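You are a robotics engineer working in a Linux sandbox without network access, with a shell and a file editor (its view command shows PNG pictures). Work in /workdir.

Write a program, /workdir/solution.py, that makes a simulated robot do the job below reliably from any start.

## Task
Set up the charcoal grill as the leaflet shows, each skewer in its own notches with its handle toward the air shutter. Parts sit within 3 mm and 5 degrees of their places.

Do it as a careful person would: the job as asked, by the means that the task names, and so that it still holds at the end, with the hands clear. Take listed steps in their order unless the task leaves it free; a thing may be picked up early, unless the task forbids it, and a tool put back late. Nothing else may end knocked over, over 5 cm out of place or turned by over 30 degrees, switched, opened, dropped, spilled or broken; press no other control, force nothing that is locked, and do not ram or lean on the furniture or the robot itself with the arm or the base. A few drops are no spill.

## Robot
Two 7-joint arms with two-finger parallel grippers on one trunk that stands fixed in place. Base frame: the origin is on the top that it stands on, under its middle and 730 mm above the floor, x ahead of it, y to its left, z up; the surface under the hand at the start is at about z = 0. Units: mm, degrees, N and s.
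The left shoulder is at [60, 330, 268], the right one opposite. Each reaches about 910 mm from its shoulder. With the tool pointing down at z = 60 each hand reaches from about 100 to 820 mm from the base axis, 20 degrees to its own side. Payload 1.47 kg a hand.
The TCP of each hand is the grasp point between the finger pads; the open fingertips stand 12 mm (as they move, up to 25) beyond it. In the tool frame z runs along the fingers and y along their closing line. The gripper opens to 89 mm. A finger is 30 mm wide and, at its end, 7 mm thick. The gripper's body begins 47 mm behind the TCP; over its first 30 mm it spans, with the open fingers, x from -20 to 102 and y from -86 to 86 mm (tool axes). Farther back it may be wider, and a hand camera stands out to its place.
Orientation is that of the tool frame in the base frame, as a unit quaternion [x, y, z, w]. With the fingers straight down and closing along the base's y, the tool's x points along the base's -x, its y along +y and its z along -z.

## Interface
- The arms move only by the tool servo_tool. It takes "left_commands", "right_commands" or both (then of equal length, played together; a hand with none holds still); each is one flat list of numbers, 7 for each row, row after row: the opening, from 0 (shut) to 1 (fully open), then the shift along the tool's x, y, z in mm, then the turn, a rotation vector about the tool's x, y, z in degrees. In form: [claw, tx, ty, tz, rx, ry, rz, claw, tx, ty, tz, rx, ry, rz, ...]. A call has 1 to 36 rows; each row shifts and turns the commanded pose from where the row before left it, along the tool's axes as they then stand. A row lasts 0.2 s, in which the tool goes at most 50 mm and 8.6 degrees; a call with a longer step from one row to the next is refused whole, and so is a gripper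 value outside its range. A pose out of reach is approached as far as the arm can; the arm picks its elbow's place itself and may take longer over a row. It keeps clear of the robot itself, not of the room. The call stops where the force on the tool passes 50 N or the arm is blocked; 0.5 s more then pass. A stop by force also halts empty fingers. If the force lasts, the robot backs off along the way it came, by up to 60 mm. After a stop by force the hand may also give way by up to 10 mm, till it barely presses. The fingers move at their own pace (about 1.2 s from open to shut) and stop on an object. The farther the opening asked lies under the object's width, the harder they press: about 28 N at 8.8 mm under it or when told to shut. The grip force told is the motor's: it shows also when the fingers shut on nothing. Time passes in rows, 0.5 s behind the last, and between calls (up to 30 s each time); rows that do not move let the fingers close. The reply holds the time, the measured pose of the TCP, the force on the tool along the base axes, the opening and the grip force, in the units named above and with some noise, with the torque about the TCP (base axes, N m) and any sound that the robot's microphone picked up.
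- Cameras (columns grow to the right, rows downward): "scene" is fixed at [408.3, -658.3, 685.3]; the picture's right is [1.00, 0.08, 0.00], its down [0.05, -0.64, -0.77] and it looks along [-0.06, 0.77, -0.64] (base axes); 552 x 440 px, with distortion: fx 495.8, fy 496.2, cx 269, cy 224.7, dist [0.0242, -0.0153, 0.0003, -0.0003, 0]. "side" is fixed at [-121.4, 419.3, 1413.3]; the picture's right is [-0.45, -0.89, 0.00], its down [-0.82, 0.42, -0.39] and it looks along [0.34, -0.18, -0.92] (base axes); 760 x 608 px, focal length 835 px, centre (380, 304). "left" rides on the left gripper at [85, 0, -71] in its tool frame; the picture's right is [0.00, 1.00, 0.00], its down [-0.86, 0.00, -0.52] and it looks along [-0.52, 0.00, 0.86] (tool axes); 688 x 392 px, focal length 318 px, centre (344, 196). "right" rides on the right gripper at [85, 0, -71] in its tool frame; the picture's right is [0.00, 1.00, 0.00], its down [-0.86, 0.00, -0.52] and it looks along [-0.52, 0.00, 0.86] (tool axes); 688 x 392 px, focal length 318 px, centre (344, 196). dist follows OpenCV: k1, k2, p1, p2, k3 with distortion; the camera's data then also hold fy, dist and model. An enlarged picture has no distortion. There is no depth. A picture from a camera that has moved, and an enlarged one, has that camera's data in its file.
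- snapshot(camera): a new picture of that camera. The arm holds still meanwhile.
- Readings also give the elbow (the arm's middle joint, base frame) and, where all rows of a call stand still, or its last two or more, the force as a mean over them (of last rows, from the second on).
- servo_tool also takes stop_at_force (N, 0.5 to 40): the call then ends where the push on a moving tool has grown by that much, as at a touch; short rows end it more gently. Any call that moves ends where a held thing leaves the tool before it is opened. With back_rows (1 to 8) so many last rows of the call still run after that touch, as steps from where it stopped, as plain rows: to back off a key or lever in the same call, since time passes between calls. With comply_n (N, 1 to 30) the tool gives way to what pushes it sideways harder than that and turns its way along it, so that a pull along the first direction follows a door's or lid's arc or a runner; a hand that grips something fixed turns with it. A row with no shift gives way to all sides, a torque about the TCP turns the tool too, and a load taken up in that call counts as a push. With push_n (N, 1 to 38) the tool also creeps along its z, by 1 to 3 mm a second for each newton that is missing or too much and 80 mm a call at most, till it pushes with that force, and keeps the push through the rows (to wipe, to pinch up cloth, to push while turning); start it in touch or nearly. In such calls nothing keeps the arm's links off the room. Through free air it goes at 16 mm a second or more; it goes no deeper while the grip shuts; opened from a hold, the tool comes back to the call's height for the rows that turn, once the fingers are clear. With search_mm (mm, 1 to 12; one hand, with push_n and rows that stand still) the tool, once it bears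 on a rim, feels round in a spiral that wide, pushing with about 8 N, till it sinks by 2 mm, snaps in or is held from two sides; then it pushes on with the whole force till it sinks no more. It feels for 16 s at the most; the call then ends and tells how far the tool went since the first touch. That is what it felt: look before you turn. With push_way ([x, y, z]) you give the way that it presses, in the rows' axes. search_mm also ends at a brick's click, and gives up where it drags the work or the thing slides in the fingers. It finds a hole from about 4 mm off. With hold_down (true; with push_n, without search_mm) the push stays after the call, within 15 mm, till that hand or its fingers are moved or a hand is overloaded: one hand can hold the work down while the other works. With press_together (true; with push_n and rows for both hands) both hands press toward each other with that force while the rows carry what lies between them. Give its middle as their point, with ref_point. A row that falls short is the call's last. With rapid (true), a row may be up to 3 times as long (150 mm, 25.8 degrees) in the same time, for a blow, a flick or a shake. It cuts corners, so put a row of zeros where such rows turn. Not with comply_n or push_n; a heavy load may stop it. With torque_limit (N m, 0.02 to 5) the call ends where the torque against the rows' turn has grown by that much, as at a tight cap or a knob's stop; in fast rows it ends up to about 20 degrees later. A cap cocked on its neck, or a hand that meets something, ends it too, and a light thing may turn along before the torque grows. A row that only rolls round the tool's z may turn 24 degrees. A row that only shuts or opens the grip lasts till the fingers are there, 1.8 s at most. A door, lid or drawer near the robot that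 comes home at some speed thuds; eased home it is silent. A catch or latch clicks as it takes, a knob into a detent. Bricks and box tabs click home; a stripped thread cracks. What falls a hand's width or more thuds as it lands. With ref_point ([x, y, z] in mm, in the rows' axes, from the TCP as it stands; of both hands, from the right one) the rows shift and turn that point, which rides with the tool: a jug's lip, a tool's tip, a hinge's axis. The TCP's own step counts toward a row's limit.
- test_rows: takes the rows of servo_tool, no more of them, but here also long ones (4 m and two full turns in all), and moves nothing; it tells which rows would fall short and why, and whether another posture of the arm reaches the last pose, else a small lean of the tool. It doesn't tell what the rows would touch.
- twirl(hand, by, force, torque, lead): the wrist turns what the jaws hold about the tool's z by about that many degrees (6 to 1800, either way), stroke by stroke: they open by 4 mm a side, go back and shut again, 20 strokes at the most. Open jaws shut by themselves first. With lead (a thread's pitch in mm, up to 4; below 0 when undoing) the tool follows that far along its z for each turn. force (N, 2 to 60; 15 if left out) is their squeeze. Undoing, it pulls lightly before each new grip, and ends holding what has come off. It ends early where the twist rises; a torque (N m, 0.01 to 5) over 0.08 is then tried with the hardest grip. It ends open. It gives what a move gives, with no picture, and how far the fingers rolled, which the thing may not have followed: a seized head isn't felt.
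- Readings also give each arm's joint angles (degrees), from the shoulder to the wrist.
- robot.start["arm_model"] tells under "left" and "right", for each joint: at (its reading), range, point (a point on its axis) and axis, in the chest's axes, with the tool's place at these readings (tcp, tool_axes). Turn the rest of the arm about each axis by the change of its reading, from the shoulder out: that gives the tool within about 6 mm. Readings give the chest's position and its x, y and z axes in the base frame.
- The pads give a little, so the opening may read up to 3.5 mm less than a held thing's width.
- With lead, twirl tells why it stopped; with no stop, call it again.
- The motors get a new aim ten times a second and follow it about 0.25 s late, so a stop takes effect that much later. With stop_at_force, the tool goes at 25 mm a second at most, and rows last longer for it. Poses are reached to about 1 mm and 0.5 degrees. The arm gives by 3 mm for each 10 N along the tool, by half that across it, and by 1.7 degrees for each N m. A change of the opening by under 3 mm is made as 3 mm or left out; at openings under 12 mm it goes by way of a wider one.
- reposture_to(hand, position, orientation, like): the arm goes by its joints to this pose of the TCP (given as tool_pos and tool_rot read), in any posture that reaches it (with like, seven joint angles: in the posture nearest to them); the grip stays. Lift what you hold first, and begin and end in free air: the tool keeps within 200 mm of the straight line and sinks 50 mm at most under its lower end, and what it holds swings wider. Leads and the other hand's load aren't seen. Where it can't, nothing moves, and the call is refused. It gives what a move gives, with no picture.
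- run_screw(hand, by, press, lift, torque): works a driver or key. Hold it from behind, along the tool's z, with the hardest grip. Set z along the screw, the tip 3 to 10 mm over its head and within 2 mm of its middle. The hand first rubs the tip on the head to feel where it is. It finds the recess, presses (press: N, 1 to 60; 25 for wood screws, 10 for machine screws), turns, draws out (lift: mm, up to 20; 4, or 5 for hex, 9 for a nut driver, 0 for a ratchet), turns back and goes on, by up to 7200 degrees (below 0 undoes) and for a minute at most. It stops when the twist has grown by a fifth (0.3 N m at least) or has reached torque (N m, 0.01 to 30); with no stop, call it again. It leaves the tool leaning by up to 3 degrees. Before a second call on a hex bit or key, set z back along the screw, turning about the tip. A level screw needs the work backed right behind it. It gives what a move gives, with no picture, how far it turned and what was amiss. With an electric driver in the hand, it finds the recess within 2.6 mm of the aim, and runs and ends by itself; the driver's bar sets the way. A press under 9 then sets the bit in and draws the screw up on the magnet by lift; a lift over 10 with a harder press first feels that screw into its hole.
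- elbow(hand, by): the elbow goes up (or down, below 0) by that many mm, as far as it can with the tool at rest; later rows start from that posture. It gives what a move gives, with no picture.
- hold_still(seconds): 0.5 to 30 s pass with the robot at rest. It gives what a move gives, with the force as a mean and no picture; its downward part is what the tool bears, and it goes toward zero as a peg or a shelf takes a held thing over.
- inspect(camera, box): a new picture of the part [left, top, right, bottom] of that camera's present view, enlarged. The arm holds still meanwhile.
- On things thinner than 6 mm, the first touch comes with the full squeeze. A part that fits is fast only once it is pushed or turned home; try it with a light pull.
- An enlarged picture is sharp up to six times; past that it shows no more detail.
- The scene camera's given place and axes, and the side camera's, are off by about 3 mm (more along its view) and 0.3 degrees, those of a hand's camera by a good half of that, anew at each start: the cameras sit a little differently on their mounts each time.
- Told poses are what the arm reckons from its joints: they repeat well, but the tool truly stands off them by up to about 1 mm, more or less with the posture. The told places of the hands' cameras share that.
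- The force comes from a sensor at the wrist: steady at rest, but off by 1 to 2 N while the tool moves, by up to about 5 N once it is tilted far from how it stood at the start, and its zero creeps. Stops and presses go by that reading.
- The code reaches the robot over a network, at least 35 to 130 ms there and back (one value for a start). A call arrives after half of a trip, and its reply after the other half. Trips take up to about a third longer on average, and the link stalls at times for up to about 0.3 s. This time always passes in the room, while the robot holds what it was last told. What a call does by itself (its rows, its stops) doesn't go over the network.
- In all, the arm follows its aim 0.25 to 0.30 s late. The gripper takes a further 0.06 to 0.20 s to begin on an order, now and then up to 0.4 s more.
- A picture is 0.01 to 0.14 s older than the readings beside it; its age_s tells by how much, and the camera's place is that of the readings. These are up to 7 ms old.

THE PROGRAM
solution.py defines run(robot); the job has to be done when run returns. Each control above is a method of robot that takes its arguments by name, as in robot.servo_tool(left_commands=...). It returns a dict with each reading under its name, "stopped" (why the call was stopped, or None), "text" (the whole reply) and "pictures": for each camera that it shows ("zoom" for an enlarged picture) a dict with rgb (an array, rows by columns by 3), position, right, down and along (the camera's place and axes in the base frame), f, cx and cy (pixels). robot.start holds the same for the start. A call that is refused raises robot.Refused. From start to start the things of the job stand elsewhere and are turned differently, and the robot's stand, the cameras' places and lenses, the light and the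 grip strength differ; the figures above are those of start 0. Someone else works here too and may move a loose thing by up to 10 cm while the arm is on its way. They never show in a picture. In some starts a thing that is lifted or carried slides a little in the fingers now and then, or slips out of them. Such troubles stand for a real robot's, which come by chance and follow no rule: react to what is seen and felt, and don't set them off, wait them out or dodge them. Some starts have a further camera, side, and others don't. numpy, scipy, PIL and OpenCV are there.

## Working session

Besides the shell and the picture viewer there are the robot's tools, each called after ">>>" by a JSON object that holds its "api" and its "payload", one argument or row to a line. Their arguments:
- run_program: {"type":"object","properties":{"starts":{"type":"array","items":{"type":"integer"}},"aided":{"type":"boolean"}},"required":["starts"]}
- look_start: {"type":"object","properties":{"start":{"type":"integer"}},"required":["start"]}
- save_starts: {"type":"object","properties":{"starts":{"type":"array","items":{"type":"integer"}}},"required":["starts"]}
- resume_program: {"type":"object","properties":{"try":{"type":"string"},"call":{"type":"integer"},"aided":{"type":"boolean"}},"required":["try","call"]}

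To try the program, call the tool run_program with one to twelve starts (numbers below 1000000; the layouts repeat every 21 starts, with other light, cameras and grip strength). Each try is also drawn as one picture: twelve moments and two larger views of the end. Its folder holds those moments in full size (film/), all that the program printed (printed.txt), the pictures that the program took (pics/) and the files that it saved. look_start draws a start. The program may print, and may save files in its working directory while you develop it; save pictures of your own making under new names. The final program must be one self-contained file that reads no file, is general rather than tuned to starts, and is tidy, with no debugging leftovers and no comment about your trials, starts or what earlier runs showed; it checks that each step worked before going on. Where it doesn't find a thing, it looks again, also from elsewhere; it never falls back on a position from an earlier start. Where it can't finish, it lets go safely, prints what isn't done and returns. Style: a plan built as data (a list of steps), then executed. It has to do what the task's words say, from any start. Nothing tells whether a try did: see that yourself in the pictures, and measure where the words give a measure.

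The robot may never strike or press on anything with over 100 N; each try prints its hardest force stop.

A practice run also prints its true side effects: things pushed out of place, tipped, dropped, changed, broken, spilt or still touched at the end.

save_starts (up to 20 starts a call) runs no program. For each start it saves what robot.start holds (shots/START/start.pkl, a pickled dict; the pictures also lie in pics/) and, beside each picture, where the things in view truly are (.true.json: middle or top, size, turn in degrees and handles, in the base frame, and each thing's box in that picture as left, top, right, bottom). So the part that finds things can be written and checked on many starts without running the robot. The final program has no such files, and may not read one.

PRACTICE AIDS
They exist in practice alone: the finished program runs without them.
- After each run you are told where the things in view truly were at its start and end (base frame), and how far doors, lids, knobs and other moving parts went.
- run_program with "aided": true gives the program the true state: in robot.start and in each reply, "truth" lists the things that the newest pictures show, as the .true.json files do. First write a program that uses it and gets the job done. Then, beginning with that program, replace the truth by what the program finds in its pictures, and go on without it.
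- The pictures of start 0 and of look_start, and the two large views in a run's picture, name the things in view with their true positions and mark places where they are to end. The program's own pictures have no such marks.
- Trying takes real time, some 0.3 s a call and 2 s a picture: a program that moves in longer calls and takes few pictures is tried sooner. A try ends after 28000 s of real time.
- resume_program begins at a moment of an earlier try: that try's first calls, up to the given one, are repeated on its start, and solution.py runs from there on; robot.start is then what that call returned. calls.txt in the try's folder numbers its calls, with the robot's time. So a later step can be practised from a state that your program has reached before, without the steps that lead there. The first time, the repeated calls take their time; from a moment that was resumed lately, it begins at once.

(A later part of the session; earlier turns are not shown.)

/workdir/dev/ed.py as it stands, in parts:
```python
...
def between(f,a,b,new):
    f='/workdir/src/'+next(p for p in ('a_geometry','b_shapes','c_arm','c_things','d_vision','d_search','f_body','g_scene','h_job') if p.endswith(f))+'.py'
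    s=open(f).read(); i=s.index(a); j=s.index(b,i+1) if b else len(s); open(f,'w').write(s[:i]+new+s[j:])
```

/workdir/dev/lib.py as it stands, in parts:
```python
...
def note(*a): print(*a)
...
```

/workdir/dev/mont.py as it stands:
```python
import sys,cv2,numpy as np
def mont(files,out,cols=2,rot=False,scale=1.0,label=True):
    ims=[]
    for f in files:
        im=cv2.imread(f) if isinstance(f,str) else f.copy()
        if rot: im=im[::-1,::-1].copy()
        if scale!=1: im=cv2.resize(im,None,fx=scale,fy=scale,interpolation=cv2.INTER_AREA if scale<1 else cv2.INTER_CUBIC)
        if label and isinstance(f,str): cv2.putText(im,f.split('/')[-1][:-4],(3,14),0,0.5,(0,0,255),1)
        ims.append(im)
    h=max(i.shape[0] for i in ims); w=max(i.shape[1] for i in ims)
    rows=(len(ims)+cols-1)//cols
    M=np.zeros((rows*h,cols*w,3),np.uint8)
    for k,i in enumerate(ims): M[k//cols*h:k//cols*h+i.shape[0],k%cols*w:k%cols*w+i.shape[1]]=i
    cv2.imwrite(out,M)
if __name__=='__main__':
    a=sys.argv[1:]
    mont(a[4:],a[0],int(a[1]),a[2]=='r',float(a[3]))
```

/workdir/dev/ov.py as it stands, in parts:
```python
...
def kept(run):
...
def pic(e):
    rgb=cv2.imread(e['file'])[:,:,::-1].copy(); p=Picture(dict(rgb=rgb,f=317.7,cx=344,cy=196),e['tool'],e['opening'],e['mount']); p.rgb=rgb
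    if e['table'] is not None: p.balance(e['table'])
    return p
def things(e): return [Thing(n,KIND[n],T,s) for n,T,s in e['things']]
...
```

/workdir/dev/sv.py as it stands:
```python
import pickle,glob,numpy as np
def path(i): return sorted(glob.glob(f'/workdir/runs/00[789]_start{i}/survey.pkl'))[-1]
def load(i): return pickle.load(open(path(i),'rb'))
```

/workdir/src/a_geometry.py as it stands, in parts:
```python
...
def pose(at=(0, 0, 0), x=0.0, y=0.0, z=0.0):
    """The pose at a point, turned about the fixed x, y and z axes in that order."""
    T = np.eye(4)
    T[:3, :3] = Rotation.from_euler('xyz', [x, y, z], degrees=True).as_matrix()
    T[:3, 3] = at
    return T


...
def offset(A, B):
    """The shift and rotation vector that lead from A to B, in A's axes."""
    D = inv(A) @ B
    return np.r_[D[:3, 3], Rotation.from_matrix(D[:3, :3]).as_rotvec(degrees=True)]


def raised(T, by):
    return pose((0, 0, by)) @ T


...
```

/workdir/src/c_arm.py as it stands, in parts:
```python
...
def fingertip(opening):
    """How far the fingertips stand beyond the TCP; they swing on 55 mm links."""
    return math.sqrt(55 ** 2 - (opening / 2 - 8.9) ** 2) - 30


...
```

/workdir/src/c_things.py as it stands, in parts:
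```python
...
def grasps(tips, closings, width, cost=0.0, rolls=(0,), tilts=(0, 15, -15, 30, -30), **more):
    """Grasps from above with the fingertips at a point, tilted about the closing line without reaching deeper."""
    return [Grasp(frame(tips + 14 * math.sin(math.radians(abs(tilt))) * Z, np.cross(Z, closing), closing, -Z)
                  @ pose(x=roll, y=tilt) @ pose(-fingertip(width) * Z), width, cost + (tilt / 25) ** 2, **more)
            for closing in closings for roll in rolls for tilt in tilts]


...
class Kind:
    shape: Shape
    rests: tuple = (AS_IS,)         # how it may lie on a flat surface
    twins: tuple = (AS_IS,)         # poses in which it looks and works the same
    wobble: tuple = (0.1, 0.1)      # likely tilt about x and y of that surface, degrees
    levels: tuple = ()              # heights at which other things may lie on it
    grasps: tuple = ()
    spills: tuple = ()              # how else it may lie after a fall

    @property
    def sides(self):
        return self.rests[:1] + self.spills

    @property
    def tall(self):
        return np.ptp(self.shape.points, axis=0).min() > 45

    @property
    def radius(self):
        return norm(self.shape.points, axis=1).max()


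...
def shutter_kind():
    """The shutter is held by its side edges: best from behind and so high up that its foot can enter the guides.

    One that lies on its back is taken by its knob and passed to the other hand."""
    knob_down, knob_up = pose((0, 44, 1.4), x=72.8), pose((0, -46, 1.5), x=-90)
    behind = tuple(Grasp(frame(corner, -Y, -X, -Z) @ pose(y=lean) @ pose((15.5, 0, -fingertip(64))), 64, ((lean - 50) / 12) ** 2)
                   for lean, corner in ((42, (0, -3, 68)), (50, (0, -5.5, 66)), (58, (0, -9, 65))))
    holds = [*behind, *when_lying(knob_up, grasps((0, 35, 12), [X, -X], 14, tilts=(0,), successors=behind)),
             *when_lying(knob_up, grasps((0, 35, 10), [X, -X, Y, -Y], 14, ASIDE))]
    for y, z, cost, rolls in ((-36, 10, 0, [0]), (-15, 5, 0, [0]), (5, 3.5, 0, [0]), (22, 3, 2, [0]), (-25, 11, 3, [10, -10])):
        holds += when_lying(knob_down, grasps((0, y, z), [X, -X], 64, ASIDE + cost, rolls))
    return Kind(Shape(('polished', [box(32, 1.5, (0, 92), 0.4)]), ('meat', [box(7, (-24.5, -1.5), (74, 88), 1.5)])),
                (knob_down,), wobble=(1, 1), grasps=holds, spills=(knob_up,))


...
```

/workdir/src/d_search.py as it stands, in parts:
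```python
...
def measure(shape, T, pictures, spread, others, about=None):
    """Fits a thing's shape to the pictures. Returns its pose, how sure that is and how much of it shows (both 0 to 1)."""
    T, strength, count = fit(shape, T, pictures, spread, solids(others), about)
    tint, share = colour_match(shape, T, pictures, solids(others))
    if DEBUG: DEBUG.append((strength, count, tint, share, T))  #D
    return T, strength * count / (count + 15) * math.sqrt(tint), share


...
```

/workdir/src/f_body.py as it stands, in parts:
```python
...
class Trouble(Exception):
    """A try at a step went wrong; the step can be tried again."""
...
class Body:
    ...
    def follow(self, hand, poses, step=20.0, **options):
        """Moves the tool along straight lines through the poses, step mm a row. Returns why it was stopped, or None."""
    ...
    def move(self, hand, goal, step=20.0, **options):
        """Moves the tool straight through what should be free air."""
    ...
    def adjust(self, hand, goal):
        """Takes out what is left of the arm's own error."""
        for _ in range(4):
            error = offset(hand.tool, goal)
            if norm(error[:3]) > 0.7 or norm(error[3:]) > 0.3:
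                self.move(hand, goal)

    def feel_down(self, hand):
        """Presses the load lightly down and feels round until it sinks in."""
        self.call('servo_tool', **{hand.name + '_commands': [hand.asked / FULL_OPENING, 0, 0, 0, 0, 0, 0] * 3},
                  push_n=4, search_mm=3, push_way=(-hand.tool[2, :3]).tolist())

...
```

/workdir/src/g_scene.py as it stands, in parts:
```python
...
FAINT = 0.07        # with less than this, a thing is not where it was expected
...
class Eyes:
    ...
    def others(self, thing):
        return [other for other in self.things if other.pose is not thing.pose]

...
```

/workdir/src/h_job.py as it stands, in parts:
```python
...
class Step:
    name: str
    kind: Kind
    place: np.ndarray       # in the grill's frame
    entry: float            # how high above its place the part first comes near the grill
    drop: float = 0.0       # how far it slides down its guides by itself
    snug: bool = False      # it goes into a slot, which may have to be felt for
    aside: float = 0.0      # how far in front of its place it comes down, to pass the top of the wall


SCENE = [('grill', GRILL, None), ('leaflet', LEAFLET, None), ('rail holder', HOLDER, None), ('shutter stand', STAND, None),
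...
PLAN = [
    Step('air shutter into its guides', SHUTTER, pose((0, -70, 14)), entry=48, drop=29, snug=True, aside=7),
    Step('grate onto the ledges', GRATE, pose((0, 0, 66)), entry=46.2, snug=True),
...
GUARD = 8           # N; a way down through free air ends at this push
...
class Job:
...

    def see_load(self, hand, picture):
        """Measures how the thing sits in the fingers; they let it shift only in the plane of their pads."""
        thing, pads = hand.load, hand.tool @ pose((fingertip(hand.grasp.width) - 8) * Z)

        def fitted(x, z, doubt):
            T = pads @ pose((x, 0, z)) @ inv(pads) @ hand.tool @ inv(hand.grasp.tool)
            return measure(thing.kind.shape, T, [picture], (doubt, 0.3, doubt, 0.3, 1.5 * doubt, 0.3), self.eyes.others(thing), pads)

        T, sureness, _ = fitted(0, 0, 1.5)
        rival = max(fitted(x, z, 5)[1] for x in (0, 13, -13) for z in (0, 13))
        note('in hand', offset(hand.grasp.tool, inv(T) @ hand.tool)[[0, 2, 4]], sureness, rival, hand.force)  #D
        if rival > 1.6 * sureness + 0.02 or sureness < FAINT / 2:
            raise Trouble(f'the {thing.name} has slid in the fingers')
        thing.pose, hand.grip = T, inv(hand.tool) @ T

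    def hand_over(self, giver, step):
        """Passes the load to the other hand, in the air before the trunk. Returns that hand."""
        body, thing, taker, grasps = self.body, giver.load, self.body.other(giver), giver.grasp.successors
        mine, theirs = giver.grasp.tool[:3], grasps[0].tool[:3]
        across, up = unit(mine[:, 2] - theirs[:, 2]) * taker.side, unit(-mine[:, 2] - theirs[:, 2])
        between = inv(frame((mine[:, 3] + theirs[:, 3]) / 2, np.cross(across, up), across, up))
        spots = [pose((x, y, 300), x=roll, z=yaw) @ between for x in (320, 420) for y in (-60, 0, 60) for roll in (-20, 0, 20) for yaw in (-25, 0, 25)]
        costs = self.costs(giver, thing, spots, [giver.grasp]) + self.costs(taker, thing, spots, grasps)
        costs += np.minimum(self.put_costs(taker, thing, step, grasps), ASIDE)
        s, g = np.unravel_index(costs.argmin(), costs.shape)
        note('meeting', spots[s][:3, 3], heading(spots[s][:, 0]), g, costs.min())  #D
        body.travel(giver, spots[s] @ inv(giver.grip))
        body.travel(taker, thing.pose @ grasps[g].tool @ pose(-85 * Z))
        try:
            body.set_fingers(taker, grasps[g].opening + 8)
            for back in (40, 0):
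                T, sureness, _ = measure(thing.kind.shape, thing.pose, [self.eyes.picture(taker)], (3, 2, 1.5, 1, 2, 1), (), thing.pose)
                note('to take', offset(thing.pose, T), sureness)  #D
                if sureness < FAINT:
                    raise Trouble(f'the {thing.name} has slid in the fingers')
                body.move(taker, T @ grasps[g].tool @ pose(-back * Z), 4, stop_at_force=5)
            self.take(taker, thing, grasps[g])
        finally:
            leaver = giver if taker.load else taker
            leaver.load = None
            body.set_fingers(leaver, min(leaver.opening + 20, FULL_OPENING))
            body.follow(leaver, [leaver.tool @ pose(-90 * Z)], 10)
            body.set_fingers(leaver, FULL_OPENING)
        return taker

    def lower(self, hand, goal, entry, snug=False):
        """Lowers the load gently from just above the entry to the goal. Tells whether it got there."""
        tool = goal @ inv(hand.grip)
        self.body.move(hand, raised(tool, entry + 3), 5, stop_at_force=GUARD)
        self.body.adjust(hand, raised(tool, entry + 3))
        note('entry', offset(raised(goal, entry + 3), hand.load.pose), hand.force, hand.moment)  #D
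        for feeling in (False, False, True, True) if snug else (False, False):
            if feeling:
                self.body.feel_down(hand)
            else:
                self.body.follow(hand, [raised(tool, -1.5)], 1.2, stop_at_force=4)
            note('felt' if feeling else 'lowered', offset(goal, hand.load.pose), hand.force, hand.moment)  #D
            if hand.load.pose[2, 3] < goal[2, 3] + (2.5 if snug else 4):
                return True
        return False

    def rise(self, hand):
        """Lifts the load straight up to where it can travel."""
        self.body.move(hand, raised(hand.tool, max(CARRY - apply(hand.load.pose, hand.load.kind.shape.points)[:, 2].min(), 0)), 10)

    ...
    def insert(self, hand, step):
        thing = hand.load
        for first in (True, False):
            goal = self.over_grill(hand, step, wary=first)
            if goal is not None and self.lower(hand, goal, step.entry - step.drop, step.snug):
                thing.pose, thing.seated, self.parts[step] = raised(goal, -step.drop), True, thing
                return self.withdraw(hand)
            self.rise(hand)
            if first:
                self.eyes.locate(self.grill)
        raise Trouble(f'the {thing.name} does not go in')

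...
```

```bash
cd /workdir; cat > /tmp/g.py <<'E'
import glob,re
for f in sorted(glob.glob('runs/*/log.txt')):
    if int(f.split('/')[1][:3])<12: continue
    name=''
    for l in open(f):
        m=re.search(r'choose (.*?) (left|right) (\d+)',l)
        if m: name=m.group(1)+' g'+m.group(3)
        if name[:4] in('rail','grat') and re.search(r'lowered|felt|PLACED|TROUBLE',l): print(f.split('/')[1],name,l.strip()[:125])
E
python3 /tmp/g.py
```

```text
013_start3 grate g2 [142 267s] lowered [-1.53  0.9   0.4   0.2   0.33  0.01] [ 0.3  0.5 -5. ] [-0.07 -0.01  0.01]
013_start3 grate g2 [151 278s] PLACED grate onto the ledges [-1.31  1.29 -1.17  0.13 -0.05  0.1 ] 0.29 0.94
013_start3 rail g5 [291 497s] lowered [ 0.22 -0.5   9.1   0.1  -0.03  0.04] [ 0.3  0.8 -2.7] [-0.1   0.05  0.  ]
013_start3 rail g5 [292 499s] lowered [ 0.27  0.14 -0.5   0.1   0.13  0.12] [ 0.1  1.1 -0.9] [-0.09  0.02  0.07]
013_start3 rail g5 [302 512s] PLACED back rail into its brackets [-0.37  0.22 -0.01  0.47  0.12 -0.04] 0.22 1.0
013_start3 rail g5 [335 560s] lowered [-0.62  0.02  4.44  0.08 -0.24 -0.04] [ 0.3  0.6 -2.3] [-0.13 -0.05  0.07]
013_start3 rail g5 [336 562s] lowered [-0.5   0.31 -0.46 -0.04  0.64  0.12] [ 0.5  0.3 -2.9] [-0.12 -0.02  0.02]
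013_start3 rail g5 [346 576s] PLACED front rail into its brackets [-0.55  1.59  1.44  1.22 -0.04 -0.05] 0.31 1.0
016_start0 grate g5 [162 312s] lowered [ 0.19 -0.13 -1.07  0.04 -0.08 -0.16] [ 0.  -0.1 -5.1] [ 0.01 -0.01  0.  ]
016_start0 grate g5 [172 325s] PLACED grate onto the ledges [-0.64 -0.91  0.42 -0.01  0.13 -0.17] 0.22 0.97
016_start0 rail g0 [309 556s] lowered [ 0.41 -0.17 -0.39  0.42 -0.19  0.06] [-0.1 -0.3 -0.9] [ 0.18 -0.06 -0.02]
016_start0 rail g0 [319 569s] PLACED back rail into its brackets [1.01 0.18 0.34 0.56 0.08 0.06] 0.3 1.0
016_start0 rail g5 [352 625s] lowered [ 0.19  0.35 -0.48  0.04 -0.34  0.02] [-0.1 -0.2 -2.1] [ 0.04 -0.06 -0.02]
016_start0 rail g5 [365 645s] PLACED front rail into its brackets [ 0.21 -1.01  0.29 -0.4   0.06  0.07] 0.19 1.0
016_start12 grate g0 [197 369s] lowered [ 0.83  0.79 -0.66  0.19 -0.19 -0.15] [ 0.3  0.2 -5.2] [-0.03  0.05 -0.01]
016_start12 grate g0 [207 382s] PLACED grate onto the ledges [ 1.41  0.43 -0.62 -0.02 -0.34 -0.43] 0.26 1.0
016_start12 rail g5 [355 628s] lowered [ 0.38  0.02  5.17  0.22 -0.33  0.05] [ 0.9 -0.1 -2.7] [ 0.01 -0.07 -0.02]
016_start12 rail g5 [356 630s] lowered [ 0.12 -0.48  0.97 -0.24 -0.22  0.05] [ 2.1 -0.7  0.6] [-0.04 -0.16 -0.05]
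016_start12 rail g5 [366 643s] PLACED back rail into its brackets [-0.39 -0.13 -0.12 -0.14 -0.14  0.06] 0.13 1.0
016_start12 rail g5 [405 699s] lowered [-0.07  0.06  8.96  0.06  0.41 -0.13] [ 0.2  0.1 -2.5] [-0.03  0.01 -0.02]
016_start12 rail g5 [406 702s] lowered [ 0.88  0.42  0.77 -0.04 -0.62 -0.13] [ 0.1  0.  -1.9] [-0.01 -0.02 -0.02]
016_start12 rail g5 [416 714s] PLACED front rail into its brackets [ 0.08  0.43  0.74  0.31 -0.1  -0.05] 0.2 0.98
016_start16 grate g2 [148 284s] lowered [ 0.02  0.75  0.14  0.22 -0.16  0.02] [-0.1  0.3 -4.5] [-0.05  0.07 -0.03]
016_start16 grate g2 [160 305s] PLACED grate onto the ledges [-0.23  1.26 -1.19 -0.24  0.02  0.02] 0.19 0.97
016_start16 rail g5 [345 592s] lowered [-0.52 -0.1   4.3  -0.29 -0.16 -0.11] [ 0.7 -0.4 -1.1] [-0.09  0.02  0.03]
016_start16 rail g5 [346 594s] lowered [-0.71 -0.21  3.5  -0.14  0.01 -0.11] [ 0.6 -0.9 -1. ] [0.   0.02 0.01]
016_start16 rail g5 [347 597s] felt [-2.36 -0.16 -1.36 -0.08  2.61 -0.1 ] [ 0.8 -0.3 -1.3] [-0.18  0.03  0.07]
016_start16 rail g5 [359 615s] PLACED back rail into its brackets [-0.1  -0.04  0.14  0.04  0.1  -0.09] 0.21 1.0
016_start16 rail g5 [420 709s] TROUBLE the rail is not to be seen
016_start16 rail g5 [480 820s] TROUBLE the rail is not to be seen
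016_start16 rail g5 [540 927s] TROUBLE the rail is not to be seen
016_start16 rail g5 [600 1034s] TROUBLE the rail is not to be seen
016_start16 rail g5 [660 1142s] TROUBLE the rail is not to be seen
016_start16 rail g5 [720 1250s] TROUBLE the rail is not to be seen
016_start16 rail g5 [780 1359s] TROUBLE the rail is not to be seen
016_start16 rail g5 [840 1466s] TROUBLE the rail is not to be seen
030_start12 grate g0 [191 360s] lowered [-0.78  0.27 -1.29  0.21  0.22 -0.1 ] [ 0.1  0.1 -5.2] [-0.02  0.01 -0.01]
030_start12 grate g0 [200 372s] PLACED grate onto the ledges [ 0.55 -0.41 -0.05 -0.15 -0.18 -0.14] 0.26 1.0
030_start12 rail g5 [367 648s] lowered [ 0.5  -0.38  9.02 -0.12  0.47  0.03] [ 0.2  0.  -2.3] [-0.01  0.01 -0.02]
030_start12 rail g5 [368 649s] lowered [ 0.97 -0.23  9.02  0.12 -0.1   0.03] [ 0.6  0.  -1.7] [-0.04  0.07 -0.01]
030_start12 rail g5 [369 652s] felt [ 1.16  0.12  1.32  0.36 -1.01 -0.09] [ 0.1  0.3 -1.5] [ 0.01  0.09 -0.04]
030_start12 rail g5 [378 664s] PLACED back rail into its brackets [ 0.14 -0.11 -0.06 -0.17 -0.01  0.03] 0.16 1.0
030_start12 rail g5 [413 714s] lowered [ 0.1  -0.24 10.95 -0.41 -0.25 -0.09] [ 0.9  0.2 -2.5] [-0.04 -0.04 -0.02]
030_start12 rail g5 [414 717s] lowered [ 0.16  0.01  1.25  0.27 -0.01  0.02] [ 0.1  0.1 -1.9] [-0.02 -0.02 -0.02]
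030_start12 rail g5 [423 728s] PLACED front rail into its brackets [ 0.07  0.06  0.6   0.25 -0.   -0.05] 0.27 0.98
030_start9 grate g7 [302 558s] lowered [ 0.16 -1.17  4.61  0.11  0.29 -0.17] [-0.2 -0.4 -5.7] [ 0.02 -0.03 -0.01]
030_start9 grate g7 [303 559s] lowered [ 0.26 -0.77  4.21  0.11  0.29 -0.17] [-0.3 -0.2 -5.5] [-0.02 -0.05 -0.02]
030_start9 grate g7 [304 569s] felt [-0.5  -0.36  1.93  0.29 -0.01 -0.3 ] [-0.1  0.  -5.6] [-0.04 -0.01  0.  ]
030_start9 grate g7 [313 580s] PLACED grate onto the ledges [-0.15 -1.92 -1.04  0.13 -0.16 -0.09] 0.25 0.95
030_start9 rail g0 [519 915s] lowered [-0.18  0.09 -0.82  0.32 -0.04  0.11] [-0.2  0.  -2.3] [ 0.01  0.12 -0.01]
030_start9 rail g0 [528 926s] PLACED back rail into its brackets [-0.39 -0.3  -0.19 -0.14  0.27  0.03] 0.22 0.98
030_start9 rail g0 [632 1110s] TROUBLE the rail is not to be seen
030_start9 rail g0 [728 1279s] TROUBLE the rail is not to be seen
030_start9 rail g0 [833 1468s] TROUBLE the rail is not to be seen
030_start9 rail g0 [929 1633s] TROUBLE the rail is not to be seen
030_start9 rail g0 [1025 1802s] TROUBLE the rail is not to be seen
030_start9 rail g0 [1118 1968s] TROUBLE the rail is not to be seen
030_start9 rail g0 [1228 2169s] TROUBLE the rail is not to be seen
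030_start9 rail g0 [1324 2335s] TROUBLE the rail is not to be seen
030_start9 rail g0 [1426 2515s] TROUBLE the rail is not to be seen
030_start9 rail g0 [1517 2682s] TROUBLE the rail is not to be seen
```

```bash
cd /workdir; cat dev/t_slide.py; cat dev/lib.py; cat dev/ed.py
```

```text
from ov import *
import lib
from collections import defaultdict
A=defaultdict(list); rng=np.random.default_rng(0)
def in_fingers(shape,T,picture,others):
    pads=picture.tool@pose((fingertip(picture.opening)-8)*Z)
    def fitted(start,doubt): return measure(shape,start,[picture],(doubt,.3,doubt,.3,1.5*doubt,.3),others,pads)[:2]
    near,s=fitted(T,1.5)
    starts=[pads@pose((x,0,z))@inv(pads)@T for x in (0,12,-12) for z in (0,10)]
    found=sorted([fitted(S,5) for S in starts],key=lambda o:-o[1])
    far,t=max([found[0],fitted(found[0][0],1.5),fitted(slid(shape,found[0][0],[picture],solids(others),20),1.5)],key=lambda o:o[1])
    pts=apply(near,shape.faces); seen=picture.sees(pts)
    if not seen.any(): return near,s,far,t,0
    (a,d),(b,_)=picture.pixels(pts[seen]),picture.pixels(apply(far,shape.faces[seen]))
    return near,s,far,t,np.median(norm(a-b,axis=1)*d/picture.f)
out=[]
for run in sys.argv[1:]:
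  for e in kept(run):
    if e['load'] is None or 'file' not in e: continue
    p=pic(e); p.opening=e['opening']; th=things(e); t=th[e['load']]; others=[o for o in th if o is not t]; S=t.kind.shape
    ab=e['tool']@pose(12*Z); t0=time.time()
    r0=in_fingers(S,t.pose,p,others); ref=r0[0]; res=[]
    for k in range(3):
        a=unit(rng.normal(size=2))*rng.uniform(3,14); a[1]=-abs(a[1]); bad=ab@pose([a[0],0,a[1]],y=rng.normal()*5)@inv(ab)@ref if k else t.pose
        near,s,far,u,sh=in_fingers(S,bad,p,others) if k else r0
        f=lambda T: np.abs(apply(T,S.faces)-apply(ref,S.faces)).max()
        out.append((run,e['call'],t.name,k,s,u,sh,f(near),f(far),offset(ab,far@inv(ref)@ab)))
pickle.dump(out,open('/tmp/slide.pkl','wb')); print(time.time()-t0)
import sys,os; sys.path.insert(0,'/workdir/dev')
for _f in ('a_geometry','b_shapes','c_arm','c_things','d_vision','d_search','f_body','g_scene','h_job'):
    _p=f'/workdir/src/{_f}.py'
    if os.path.exists(_p): exec(compile(open(_p).read(),_p,'exec'))
import sv,pickle,time
from mont import mont
np.set_printoptions(precision=2,suppress=True,linewidth=200)
DEBUG=None
def note(*a): print(*a)
def trace(*a): pass
def landed(*a): pass
def keep(*a): pass
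def report(t,s): print('seen',t.name,t.pose[:3,3],round(heading(t.pose[:,0]),1),round(s,2))
def pictures(d,mounts=None,tags=None):
    out=[]
    for h in ('left','right'):
        ps=[]
        for e in d['log']:
            if e['hand']==h and (tags is None or e['tag'] in tags or e['tag']=='overview'):
                p=Picture(e['shot'],e['tool'],e['opening'],mounts[h] if mounts else CAMERA); p.tag=e['tag']; p.hand=h; p.rgb=e['shot']['rgb']; p.truth=e['truth'] or []; p.opening=e['opening']; ps.append(p)
        t=table_colour([p for p in ps if p.tag=='overview'])
        for p in ps: p.balance(t)
        out+=[p for p in ps if tags is None or p.tag in tags]
    return out
def overlay(p,items,zoom=1,screens=(),crop=None,fingers=True):
    im=(255*(p.rgb[:,:,::-1]/255.)**.7).astype(np.uint8)
    if zoom!=1: im=cv2.resize(im,None,fx=zoom,fy=zoom,interpolation=cv2.INTER_CUBIC)
    allp=[]
    for shape,T in items:
        t=Traces(p,shape,T,screens,2)
        if not len(t.index): continue
        e,v,w=t.nearest(.4); P=(t.pixels+.5)*zoom-.5; allp.append(P)
        for a,n,vv in zip(P,t.normals,v):
            tt=n[::-1]*[1,-1]*1.2*zoom**.5; cv2.line(im,tuple(((a-tt)*16).astype(int)),tuple(((a+tt)*16).astype(int)),(0,255,0) if vv>.2 else (0,0,255),1,cv2.LINE_AA,4)
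    if crop and allp:
        c=(np.vstack(allp).min(0)+np.vstack(allp).max(0))/2; w,h=crop
        x=int(np.clip(c[0]-w/2,0,max(0,im.shape[1]-w))); y=int(np.clip(c[1]-h/2,0,max(0,im.shape[0]-h))); im=im[y:y+h,x:x+w]
    return im
def geofit(make,par,free,groups,rounds,sig,fingers=True,prior=3.):
    """groups: [T, pictures, screens]; each group's pose is free within sig (base axes about its origin). Schur per group."""
    par0=dict(par); T0=[g[0].copy() for g in groups]; mv=[np.zeros(6) for g in groups]; sig=np.array(sig,float)
    for tol in rounds:
        S=make(par); D=[]
        for k in free:
            for h in (.01,-.01,.001,-.001):
                s=make({**par,k:par[k]+h})
                if s.edges.shape==S.edges.shape and np.abs(s.edges-S.edges).max()<.2: break
            else: s=S; print('stuck',k)
            D.append((s.edges-S.edges)/h)
        n=len(free); H=np.eye(n)/prior**2; b=-np.array([par[k]-par0[k] for k in free])/prior**2; keep=[]; Q=[]
        for gi,(T,pics,scr) in enumerate(groups):
            Hg=np.zeros((n+6,n+6)); bg=np.zeros(n+6); about=pose(T0[gi][:3,3]) if len(sig)==6 else T0[gi]
            for p in pics:
                t=Traces(p,S,T,scr,max(2,2*tol))
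                if not len(t.index): continue
                e,v,w=t.nearest(tol); sl=t.sides@T[:3,:3]; E=S.edges[t.index]; Pl=apply(inv(T),t.points)
                o=(unit(Pl-E[:,:3])*sl).sum(1)
                J=np.c_[np.array([(d[t.index,:3]*sl).sum(1)+d[t.index,12]*o for d in D]).reshape(n,len(e)).T,t.rates(about)]
                Hg+=J.T@(w[:,None]*J); bg+=J.T@(w*e); Q.append(v.mean())
            A=inv(Hg[n:,n:]+np.diag(sig[:6]**-2.)); r=bg[n:]-mv[gi]/sig[:6]**2; B=Hg[:n,n:]
            H+=Hg[:n,:n]-B@A@B.T; b+=bg[:n]-B@A@r; keep.append((A,B,r,about))
        x=np.linalg.solve(H,b) if n else np.zeros(0)
        for k,d in zip(free,x): par[k]+=d
        for gi,(A,B,r,about) in enumerate(keep):
            mv[gi]+=A@(r-B.T@x); groups[gi][0]=about@nudge(mv[gi])@inv(about)@T0[gi]
    if n: print(' '.join(f'{k}={par[k]:.2f}({s:.2f})' for k,s in zip(free,np.sqrt(np.diag(inv(H))))))
    print('quality',np.mean(Q).round(3),'moved mean',np.mean(mv,0),'sd',np.std(mv,0))
def sub(f,a,b,n=1):
    f='/workdir/'+('src/'+next(p for p in ('a_geometry','b_shapes','c_arm','c_things','d_vision','d_search','f_body','g_scene','h_job') if p.endswith(f))+'.py' if '/' not in f else f)
    s=open(f).read(); assert a in s,(f,a); open(f,'w').write(s.replace(a,b,n))
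def between(f,a,b,new):
    f='/workdir/src/'+next(p for p in ('a_geometry','b_shapes','c_arm','c_things','d_vision','d_search','f_body','g_scene','h_job') if p.endswith(f))+'.py'
    s=open(f).read(); i=s.index(a); j=s.index(b,i+1) if b else len(s); open(f,'w').write(s[:i]+new+s[j:])
```

```bash
cd /workdir; cat > dev/t_load.py <<'E'
from ov import *
out=[]
for run in sys.argv[1:]:
  for e in kept(run):
    if e['load'] is None or 'file' not in e: continue
    p=pic(e); th=things(e); t=th[e['load']]; others=[o for o in th if o is not t]
    g=min(t.kind.grasps,key=lambda g:norm(offset(g.tool,inv(t.pose)@e['tool'])))
    if norm(offset(g.tool,inv(t.pose)@e['tool']))>9: continue
    pads=e['tool']@pose((fingertip(g.width)-8)*Z); planned=e['tool']@inv(g.tool); F=[]
    for x,z,doubt in [(0,0,1.5)]+[(x,z,5) for x in (0,13,-13) for z in (0,13)]:
        T,s,_=measure(t.kind.shape,pads@pose((x,0,z))@inv(pads)@planned,[p],(doubt,.3,doubt,.3,1.5*doubt,.3),others,pads)
        F.append(np.r_[offset(pads,T@inv(planned)@pads)[[0,2,4]],s])
    out.append((run,e['call'],t.name,t.kind.grasps.index(g),np.array(F)))
pickle.dump(out,open(f'/tmp/load_{sys.argv[1]}.pkl','wb')); print(len(out))
E
(dev/py dev/t_load.py 016_start0 016_start12 016_start16 016_start11 013_start3 & dev/py dev/t_load.py 030_start9 030_start11 030_start12 031_start11 ; wait)
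cat > /tmp/z.py <<'E'
import pickle,numpy as np
np.set_printoptions(precision=2,suppress=True,linewidth=200)
out=pickle.load(open('/tmp/load_016_start0.pkl','rb'))+pickle.load(open('/tmp/load_030_start9.pkl','rb'))
for run,call,name,g,F in out:
    sc=F[:,3]/(1+(np.hypot(F[:,0],F[:,1])/20)**2+(F[:,2]/7)**2); b=sc.argmax()
    if np.abs(F[b,:3]-F[0,:3]).max()>.8 or np.abs(F[b,:3]).max()>1.8 or F[b,3]<.1: print(run,call,name,g,'first',F[0],'chosen',F[b],'best',F[F[:,3].argmax()])
E
python3 /tmp/z.py
```

```text
59
117
016_start0 91 air shutter 1 first [ 0.1   0.17 -0.13  0.3 ] chosen [-7.38  6.21 -0.18  0.38] best [-7.38  6.21 -0.18  0.38]
016_start0 98 air shutter 1 first [ 0.1  -0.01 -0.48  0.35] chosen [0.3  0.28 1.16 0.39] best [0.3  0.28 1.16 0.39]
016_start0 101 air shutter 1 first [ 0.1  -0.   -0.52  0.34] chosen [0.27 0.33 1.15 0.38] best [0.27 0.33 1.15 0.38]
016_start0 199 charcoal stick 5 first [-0.05  0.54 -0.04  0.27] chosen [-0.47  1.45 -0.51  0.3 ] best [-0.47  1.45 -0.51  0.3 ]
016_start0 399 chicken skewer 4 first [-0.45 -0.36  0.2   0.09] chosen [-0.45 -0.36  0.2   0.09] best [-4.69  7.19  2.19  0.1 ]
016_start0 418 chicken skewer 4 first [-0.42 -0.29  0.31  0.1 ] chosen [-1.28 -0.57 -0.68  0.11] best [-1.28 -0.57 -0.68  0.11]
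016_start0 421 chicken skewer 4 first [-0.34 -0.29  0.17  0.1 ] chosen [-0.34 -0.29  0.17  0.1 ] best [-7.19  2.8  -4.13  0.1 ]
016_start0 463 pepper skewer 2 first [-0.12  0.08 -0.23  0.28] chosen [-0.71  0.01 -1.24  0.29] best [-2.23  0.1  -3.17  0.29]
016_start0 472 pepper skewer 2 first [ 0.16 -0.04 -0.27  0.15] chosen [-0.72 -0.16 -1.23  0.15] best [-0.72 -0.16 -1.23  0.15]
016_start0 491 pepper skewer 2 first [ 0.04 -0.05 -0.17  0.16] chosen [-0.31 -0.44 -1.02  0.17] best [-3.09  0.14 -4.5   0.17]
016_start0 536 meatball skewer 50 first [ 0.71  0.48 -0.6   0.11] chosen [ 0.83  1.18 -1.9   0.12] best [ 0.83  1.18 -1.9   0.12]
016_start12 140 air shutter 1 first [-0.07 -0.09 -0.13  0.23] chosen [ 0.15 -0.59 -1.38  0.26] best [ 0.15 -0.59 -1.38  0.26]
016_start16 86 air shutter 2 first [-0.11 -0.07 -2.38  0.15] chosen [-0.48  0.71 -0.76  0.23] best [-12.5   13.06   8.13   0.36]
016_start16 183 charcoal stick 5 first [-0.23 -0.6   0.31  0.25] chosen [ 0.21 -1.63  1.1   0.27] best [ 0.21 -1.63  1.1   0.27]
016_start16 188 charcoal stick 5 first [ 0.2  -0.07 -0.16  0.11] chosen [ 4.64 -4.68  1.75  0.14] best [ 4.64 -4.68  1.75  0.14]
016_start16 191 charcoal stick 5 first [ 0.61 -0.12  0.51  0.14] chosen [ 1.75 -3.22 -1.6   0.17] best [ 1.75 -3.22 -1.6   0.17]
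016_start16 284 charcoal stick 5 first [ 0.01 -0.35  0.26  0.23] chosen [ 0.38 -1.14  1.08  0.24] best [ 0.38 -1.14  1.08  0.24]
016_start16 289 charcoal stick 5 first [ 0.38 -0.28  0.14  0.24] chosen [ 1.4  -2.43  2.26  0.28] best [ 1.4  -2.43  2.26  0.28]
016_start16 292 charcoal stick 5 first [ 0.15 -0.49 -0.22  0.13] chosen [ 1.28 -3.08 -0.06  0.18] best [ 1.28 -3.08 -0.06  0.18]
016_start16 340 rail 5 first [-0.23 -0.41 -0.37  0.3 ] chosen [ 0.34 -2.05  0.64  0.32] best [ 0.34 -2.05  0.64  0.32]
016_start11 125 air shutter 0 first [ 1.38  1.79 -2.38  0.16] chosen [ 1.38  1.79 -2.38  0.16] best [-6.73  8.14 -6.72  0.21]
016_start11 132 air shutter 0 first [2.12 2.51 0.84 0.15] chosen [2.12 2.51 0.84 0.15] best [-6.76  8.82 -7.84  0.23]
016_start11 206 air shutter 1 first [-1.66 -1.89  0.46  0.04] chosen [ 9.69 19.61  8.83  0.32] best [ 9.69 19.61  8.83  0.32]
016_start11 346 air shutter 1 first [ 0.03  0.05 -0.09  0.27] chosen [ 0.2  -0.36 -0.94  0.31] best [ 0.2  -0.36 -0.94  0.31]
013_start3 132 grate 2 first [-2.01  0.73 -0.36  0.29] chosen [-2.01  0.73 -0.36  0.29] best [-2.01  0.73 -0.36  0.29]
013_start3 135 grate 2 first [-1.92  0.69 -0.38  0.26] chosen [-2.02  0.83 -0.42  0.26] best [-2.02  0.83 -0.42  0.26]
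013_start3 178 charcoal stick 0 first [-0.36 -0.62  0.48  0.22] chosen [ 0.07 -1.83  0.43  0.25] best [ 0.07 -1.83  0.43  0.25]
013_start3 184 charcoal stick 0 first [-0.38 -0.72  0.15  0.15] chosen [ 0.36 -2.64  0.41  0.2 ] best [ 0.36 -2.64  0.41  0.2 ]
013_start3 237 charcoal stick 0 first [ 0.83 -0.28 -0.18  0.16] chosen [ 1.77 -1.69 -0.09  0.2 ] best [ 1.77 -1.69 -0.09  0.2 ]
013_start3 240 charcoal stick 0 first [-0.23 -0.5   0.    0.15] chosen [ 0.87 -2.74  2.15  0.17] best [ 0.87 -2.74  2.15  0.17]
013_start3 369 chicken skewer 0 first [-0.28 -0.48  0.62  0.29] chosen [-1.64 -0.36 -0.76  0.3 ] best [-1.64 -0.36 -0.76  0.3 ]
013_start3 427 pepper skewer 2 first [-0.3  -0.14  0.05  0.23] chosen [-0.92 -0.42 -0.77  0.24] best [-0.92 -0.42 -0.77  0.24]
013_start3 439 pepper skewer 2 first [-0.26 -0.37  0.24  0.22] chosen [-0.92 -0.68 -0.71  0.24] best [-0.92 -0.68 -0.71  0.24]
013_start3 442 pepper skewer 2 first [-0.33 -0.09  0.06  0.23] chosen [-1.   -0.77 -1.04  0.24] best [-1.   -0.77 -1.04  0.24]
030_start9 196 air shutter 2 first [-0.41 -0.36 -0.05  0.08] chosen [-0.41 -0.36 -0.05  0.08] best [-13.48  11.9    6.39   0.19]
030_start9 200 air shutter 2 first [-0.88 -1.08 -3.2   0.12] chosen [-0.06  0.53  6.36  0.18] best [-7.68  6.55  6.28  0.19]
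030_start9 232 air shutter 1 first [-0.14  0.11 -0.21  0.19] chosen [-1.01  0.62 -0.85  0.25] best [-1.01  0.62 -0.85  0.25]
030_start9 239 air shutter 1 first [-0.28 -0.35 -2.19  0.19] chosen [-0.35 -0.07 -1.16  0.23] best [-6.8   5.73  0.72  0.23]
030_start9 292 grate 7 first [1.53 5.81 0.47 0.23] chosen [ 1.98  6.02 -0.05  0.24] best [ 1.98  6.02 -0.05  0.24]
030_start9 295 grate 7 first [0.09 3.67 3.17 0.14] chosen [ 2.03  6.   -0.12  0.27] best [ 2.03  6.   -0.12  0.27]
030_start9 340 charcoal stick 0 first [ 0.51 -0.52 -0.05  0.17] chosen [ 1.55 -2.55  1.01  0.23] best [ 1.55 -2.55  1.01  0.23]
030_start9 345 charcoal stick 0 first [ 0.55 -0.25 -0.3   0.14] chosen [ 2.07 -3.26  1.75  0.23] best [ 2.07 -3.26  1.75  0.23]
030_start9 348 charcoal stick 0 first [ 0.47 -0.62 -0.33  0.11] chosen [ 2.41 -5.41 -2.27  0.19] best [ 2.41 -5.41 -2.27  0.19]
030_start9 353 charcoal stick 0 first [ 0.55 -0.64 -0.16  0.2 ] chosen [ 1.51 -2.46  0.91  0.26] best [ 1.51 -2.46  0.91  0.26]
030_start9 395 charcoal stick 5 first [0.43 0.37 0.24 0.12] chosen [ 2.13  0.5  -0.97  0.13] best [ 2.13  0.5  -0.97  0.13]
030_start9 508 rail 0 first [ 0.12 -0.18  0.16  0.32] chosen [ 0.41 -1.5   0.16  0.34] best [ 1.7  -3.07  2.28  0.34]
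030_start12 134 air shutter 1 first [ 0.18  0.03 -2.45  0.19] chosen [ 0.32  0.25 -1.06  0.24] best [ 0.32  0.25 -1.06  0.24]
030_start12 254 charcoal stick 5 first [ 0.9   0.04 -0.12  0.17] chosen [ 1.5  -1.03  0.29  0.19] best [ 1.5  -1.03  0.29  0.19]
030_start12 263 charcoal stick 5 first [-0.26 -0.6  -0.72  0.08] chosen [ 5.36 -5.9   0.17  0.13] best [ 5.36 -5.9   0.17  0.13]
030_start12 315 charcoal stick 0 first [-0.4  -0.76 -0.08  0.19] chosen [ 0.04 -2.21 -0.63  0.23] best [ 0.04 -2.21 -0.63  0.23]
030_start12 404 rail 5 first [-0.09 -0.24  0.42  0.3 ] chosen [ 0.51 -1.54  1.3   0.32] best [ 0.51 -1.54  1.3   0.32]
031_start11 134 air shutter 0 first [ 1.22  1.7  -6.32  0.16] chosen [ 0.09  2.99 -6.54  0.19] best [-4.4   6.79 -6.45  0.19]
031_start11 137 air shutter 1 first [ 1.07  1.3  -2.13  0.14] chosen [0.22 2.97 1.49 0.23] best [0.22 2.97 1.49 0.23]
031_start11 188 air shutter 1 first [-0.36 -0.52  0.14  0.34] chosen [-0.   -1.23 -1.18  0.35] best [-0.   -1.23 -1.18  0.35]
```

```bash
cd /workdir; cat > /tmp/e.py <<'E'
import sys; sys.path.insert(0,'/workdir/dev'); from ed import *
sub('job',"""    aside: float = 0.0      # how far in front of its place it comes down, to pass the top of the wall
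""","""    aside: float = 0.0      # how far in front of its place it comes down, to pass the top of the wall
    lead: float = 0.0       # how far its foot leans toward that wall, which then guides it into the slot
""")
sub('job',"snug=True, aside=7)","snug=True, aside=7, lead=2)")
between('job','    def lower(','    def rise(','''    def lower(self, hand, goal, step):
        """Lowers the load gently from just above its entry to the goal. Tells whether it got there."""
        body, entry = self.body, step.entry - step.drop + 3
        body.move(hand, raised(goal @ inv(hand.grip), entry), 5, stop_at_force=GUARD)
        body.adjust(hand, raised(goal @ inv(hand.grip), entry))
        note('entry', offset(raised(goal, entry), hand.load.pose), hand.force, hand.moment)  #D
        goal = goal @ pose(step.lead * Y, x=math.degrees(step.lead / hand.grasp.tool[2, 3]) if step.lead else 0)
        tool = goal @ inv(hand.grip)
        if step.lead:
            body.follow(hand, [raised(tool, entry)], 1.2, stop_at_force=4)
            note('leant', offset(raised(goal, entry), hand.load.pose), hand.force, hand.moment)  #D
        for feeling in (False, False, True, True) if step.snug else (False, False):
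            if feeling:
                body.feel_down(hand)
            else:
                body.follow(hand, [raised(tool, -1.5)], 1.2, stop_at_force=4)
            error = offset(goal, hand.load.pose)
            note('felt' if feeling else 'lowered', error, hand.force, hand.moment)  #D
            if error[2] < (2.5 if step.snug else 4):
                return norm(error[:2]) < 5
        return False

''')
sub('job',"self.lower(hand, goal, step.entry - step.drop, step.snug)","self.lower(hand, goal, step)")
between('job','    def see_load(','    def hand_over(','''    def see_load(self, hand, picture):
        """Measures how the thing sits in the fingers; they let it shift only in the plane of their pads."""
        thing, pads = hand.load, hand.tool @ pose((fingertip(hand.grasp.width) - 8) * Z)
        shifted = norm(offset(hand.grasp.tool, inv(hand.grip))[:3]) > 3
        expected = thing.pose if shifted else hand.tool @ inv(hand.grasp.tool)

        def fitted(x, z, shift, turn):
            T = pads @ pose((x, 0, z)) @ inv(pads) @ expected
            return measure(thing.kind.shape, T, [picture], (shift, 0.3, shift, 0.3, turn, 0.3), self.eyes.others(thing), pads)

        T, sureness, _ = fitted(0, 0, 1.5, thing.kind.play)
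        rival = max(fitted(x, z, 5, 7.5)[1] for x in (0, 13, -13) for z in (0, 13))
        note('in hand', offset(hand.grasp.tool, inv(T) @ hand.tool)[[0, 2, 4]], sureness, rival, hand.force)  #D
        if rival > 1.6 * sureness + 0.03 or sureness < FAINT / 2:
            raise Trouble(f'the {thing.name} has slid in the fingers')
        thing.pose, hand.grip = T, inv(hand.tool) @ T

''')
sub('things',"""    spills: tuple = ()              # how else it may lie after a fall
""","""    spills: tuple = ()              # how else it may lie after a fall
    play: float = 2.0               # how far it is likely to turn between the fingers, degrees
""")
sub('things',"grasps=holds, spills=(knob_up,))","grasps=holds, spills=(knob_up,), play=0.5)")
sub('things',"((lean - 50) / 12) ** 2)","((lean - 44) / 7) ** 2)")
E
python3 /tmp/e.py; cat > /tmp/z.py <<'E'
import sys; sys.path.insert(0,'/workdir/dev')
from ov import *
for run in '016_start0 016_start12 016_start16 016_start11 013_start3 030_start9 030_start11 030_start12 031_start11'.split():
  for e in kept(run):
    if e['load']!=13 or 'file' not in e: continue
    p=pic(e); th=things(e); t=th[e['load']]; others=[o for o in th if o is not t]
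    g=min(t.kind.grasps,key=lambda g:norm(offset(g.tool,inv(t.pose)@e['tool'])*[1,1,1,1,1,1]))
    if run=='031_start11' and e['call'] in(134,137): g=t.kind.grasps[0]
    pads=e['tool']@pose((fingertip(g.width)-8)*Z); planned=e['tool']@inv(g.tool); F=[]
    for turn in (2.25,.5):
        T,s,_=measure(t.kind.shape,planned,[p],(1.5,.3,1.5,.3,turn,.3),others,pads)
        F.append(np.r_[offset(pads,T@inv(planned)@pads)[[0,2,4]],s,offset(planned,T)[1]])
    print(run,e['call'],t.kind.grasps.index(g),*F)
E
dev/py /tmp/z.py
```

```text
016_start0 91 1 [ 0.1   0.17 -0.13  0.3  -0.01] [ 0.11  0.19 -0.01  0.3  -0.21]
016_start0 98 1 [ 0.1  -0.01 -0.48  0.35  0.64] [ 0.1  -0.07 -0.32  0.34  0.45]
016_start0 101 1 [ 0.1  -0.   -0.52  0.34  0.69] [ 0.14  0.08 -0.01  0.31 -0.15]
016_start12 81 62 [-0.51 -0.83 -0.41  0.27  1.17] [-0.35 -0.82 -0.22  0.26  0.98]
016_start12 87 62 [-0.73 -0.71 -0.55  0.24  1.25] [-0.51 -0.74 -0.3   0.22  1.04]
016_start12 130 1 [-0.12  0.09 -0.16  0.22  0.23] [-0.1   0.13 -0.01  0.22 -0.02]
016_start12 137 1 [-0.14 -0.17 -1.24  0.27  2.01] [-0.05  0.05 -0.01  0.22  0.02]
016_start12 140 1 [-0.07 -0.09 -0.13  0.23  0.3 ] [-0.07 -0.07 -0.01  0.23  0.11]
016_start16 75 2 [-0.16  0.04 -0.37  0.34  0.58] [-0.1  -0.04 -0.25  0.34  0.46]
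016_start16 83 2 [ 0.    0.25 -0.58  0.25  0.62] [ 0.1   0.14 -0.33  0.23  0.31]
016_start16 86 2 [-0.11 -0.07 -2.38  0.15  3.53] [ 0.11  0.15 -0.26  0.2   0.2 ]
016_start11 79 1 [ 0.36  0.47 -0.68  0.25  0.39] [ 0.41  0.59 -0.02  0.22 -0.69]
016_start11 85 1 [ 0.39  0.56 -0.43  0.19 -0.05] [ 0.44  0.66 -0.02  0.19 -0.76]
016_start11 119 0 [-0.26 -0.21 -0.01  0.11  0.35] [-0.27 -0.22  0.    0.11  0.35]
016_start11 125 0 [ 1.38  1.79 -2.38  0.16  1.27] [ 1.54  1.97 -0.1   0.1  -2.32]
016_start11 132 0 [ 2.12  2.51  0.84  0.15 -4.49] [ 2.23  2.44  0.38  0.13 -3.85]
016_start11 163 0 [-0.49 -0.41 -0.01  0.17  0.65] [-0.49 -0.41 -0.    0.17  0.64]
016_start11 169 0 [ 0.87  1.14  1.09  0.17 -3.01] [ 0.85  1.05  0.14  0.11 -1.53]
016_start11 176 0 [ 0.79  1.04  1.12  0.16 -2.93] [ 0.91  1.01  0.27  0.11 -1.75]
016_start11 206 1 [-1.66 -1.89  0.46  0.04  1.85] [-1.66 -1.87  0.01  0.03  2.48]
016_start11 238 2 [ 0.28  0.62  0.1   0.28 -0.82] [ 0.27  0.64  0.07  0.28 -0.78]
016_start11 244 2 [ 0.26  0.52  0.04  0.3  -0.64] [ 0.25  0.53  0.03  0.3  -0.63]
016_start11 278 2 [-0.44 -0.54 -0.04  0.3   0.74] [-0.43 -0.55 -0.02  0.29  0.73]
016_start11 283 2 [-0.47 -0.57 -0.01  0.29  0.75] [-0.47 -0.58 -0.01  0.29  0.75]
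016_start11 313 2 [-0.58 -0.61  0.    0.29  0.82] [-0.58 -0.61  0.    0.29  0.82]
016_start11 318 2 [-0.63 -0.68 -0.08  0.29  1.02] [-0.62 -0.69 -0.04  0.29  0.98]
016_start11 346 1 [ 0.03  0.05 -0.09  0.27  0.08] [ 0.04  0.06 -0.    0.27 -0.07]
013_start3 79 1 [-0.35 -0.37  0.13  0.22  0.32] [-0.36 -0.39  0.01  0.22  0.52]
013_start3 85 1 [-0.38 -0.57 -0.81  0.27  1.86] [-0.33 -0.4   0.01  0.27  0.51]
013_start3 88 1 [-0.39 -0.63 -1.01  0.29  2.19] [-0.33 -0.46  0.01  0.27  0.55]
030_start9 157 1 [ 0.15  0.33  0.21  0.38 -0.65] [ 0.17  0.34  0.15  0.39 -0.59]
030_start9 196 2 [-0.41 -0.36 -0.05  0.08  0.58] [-0.38 -0.36 -0.    0.08  0.5 ]
030_start9 200 2 [-0.88 -1.08 -3.2   0.12  5.97] [-0.5  -0.51  0.01  0.06  0.68]
030_start9 232 1 [-0.14  0.11 -0.21  0.19  0.31] [-0.12  0.13 -0.01  0.19 -0.  ]
030_start9 239 1 [-0.28 -0.35 -2.19  0.19  3.61] [-0.11 -0.01 -0.01  0.2   0.09]
030_start9 242 1 [-0.21 -0.2  -1.08  0.25  1.86] [-0.11  0.   -0.01  0.21  0.09]
030_start11 78 1 [-0.18 -0.08  0.38  0.26 -0.38] [-0.25 -0.22  0.    0.22  0.33]
030_start11 112 45 [-1.24 -0.32 -0.19  0.19 -0.19] [-1.23 -0.28 -0.01  0.19 -0.1 ]
030_start11 117 45 [-1.3  -0.34  0.12  0.17  0.02] [-1.31 -0.36  0.01  0.17 -0.04]
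030_start12 80 62 [ 0.21  0.05 -0.13  0.28 -0.09] [ 0.24  0.06 -0.07  0.28 -0.15]
030_start12 85 62 [ 0.08  0.1  -0.26  0.21 -0.01] [ 0.19  0.08 -0.15  0.21 -0.1 ]
030_start12 128 1 [ 0.31  0.61 -0.41  0.24 -0.07] [ 0.33  0.64 -0.02  0.24 -0.67]
030_start12 134 1 [ 0.18  0.03 -2.45  0.19  3.4 ] [ 0.32  0.41 -0.02  0.21 -0.5 ]
030_start12 137 1 [ 0.24  0.18 -0.96  0.3   1.1 ] [ 0.31  0.38 -0.02  0.25 -0.46]
031_start11 107 4 [ 0.44 -0.44 -0.34  0.4   0.04] [ 0.36 -0.28 -0.06  0.39 -0.2 ]
031_start11 134 0 [ 1.22  1.7  -6.32  0.16  7.18] [ 1.84  2.27  0.03  0.12 -2.93]
031_start11 137 0 [ 1.22  1.68 -6.32  0.2   7.19] [ 1.68  2.25 -0.19  0.13 -2.47]
031_start11 188 1 [-0.36 -0.52  0.14  0.34  0.43] [-0.4  -0.56  0.02  0.28  0.66]
031_start11 193 1 [-0.43 -0.39 -0.    0.21  0.57] [-0.43 -0.39 -0.    0.21  0.57]
031_start11 232 0 [ 0.09  0.31 -0.06  0.11 -0.19] [ 0.09  0.31 -0.03  0.11 -0.23]
031_start11 237 0 [ 0.2   0.44 -0.11  0.16 -0.27] [ 0.18  0.45 -0.05  0.16 -0.36]
031_start11 240 0 [ 0.17  0.41 -0.01  0.16 -0.39] [ 0.17  0.41 -0.    0.16 -0.4 ]
```

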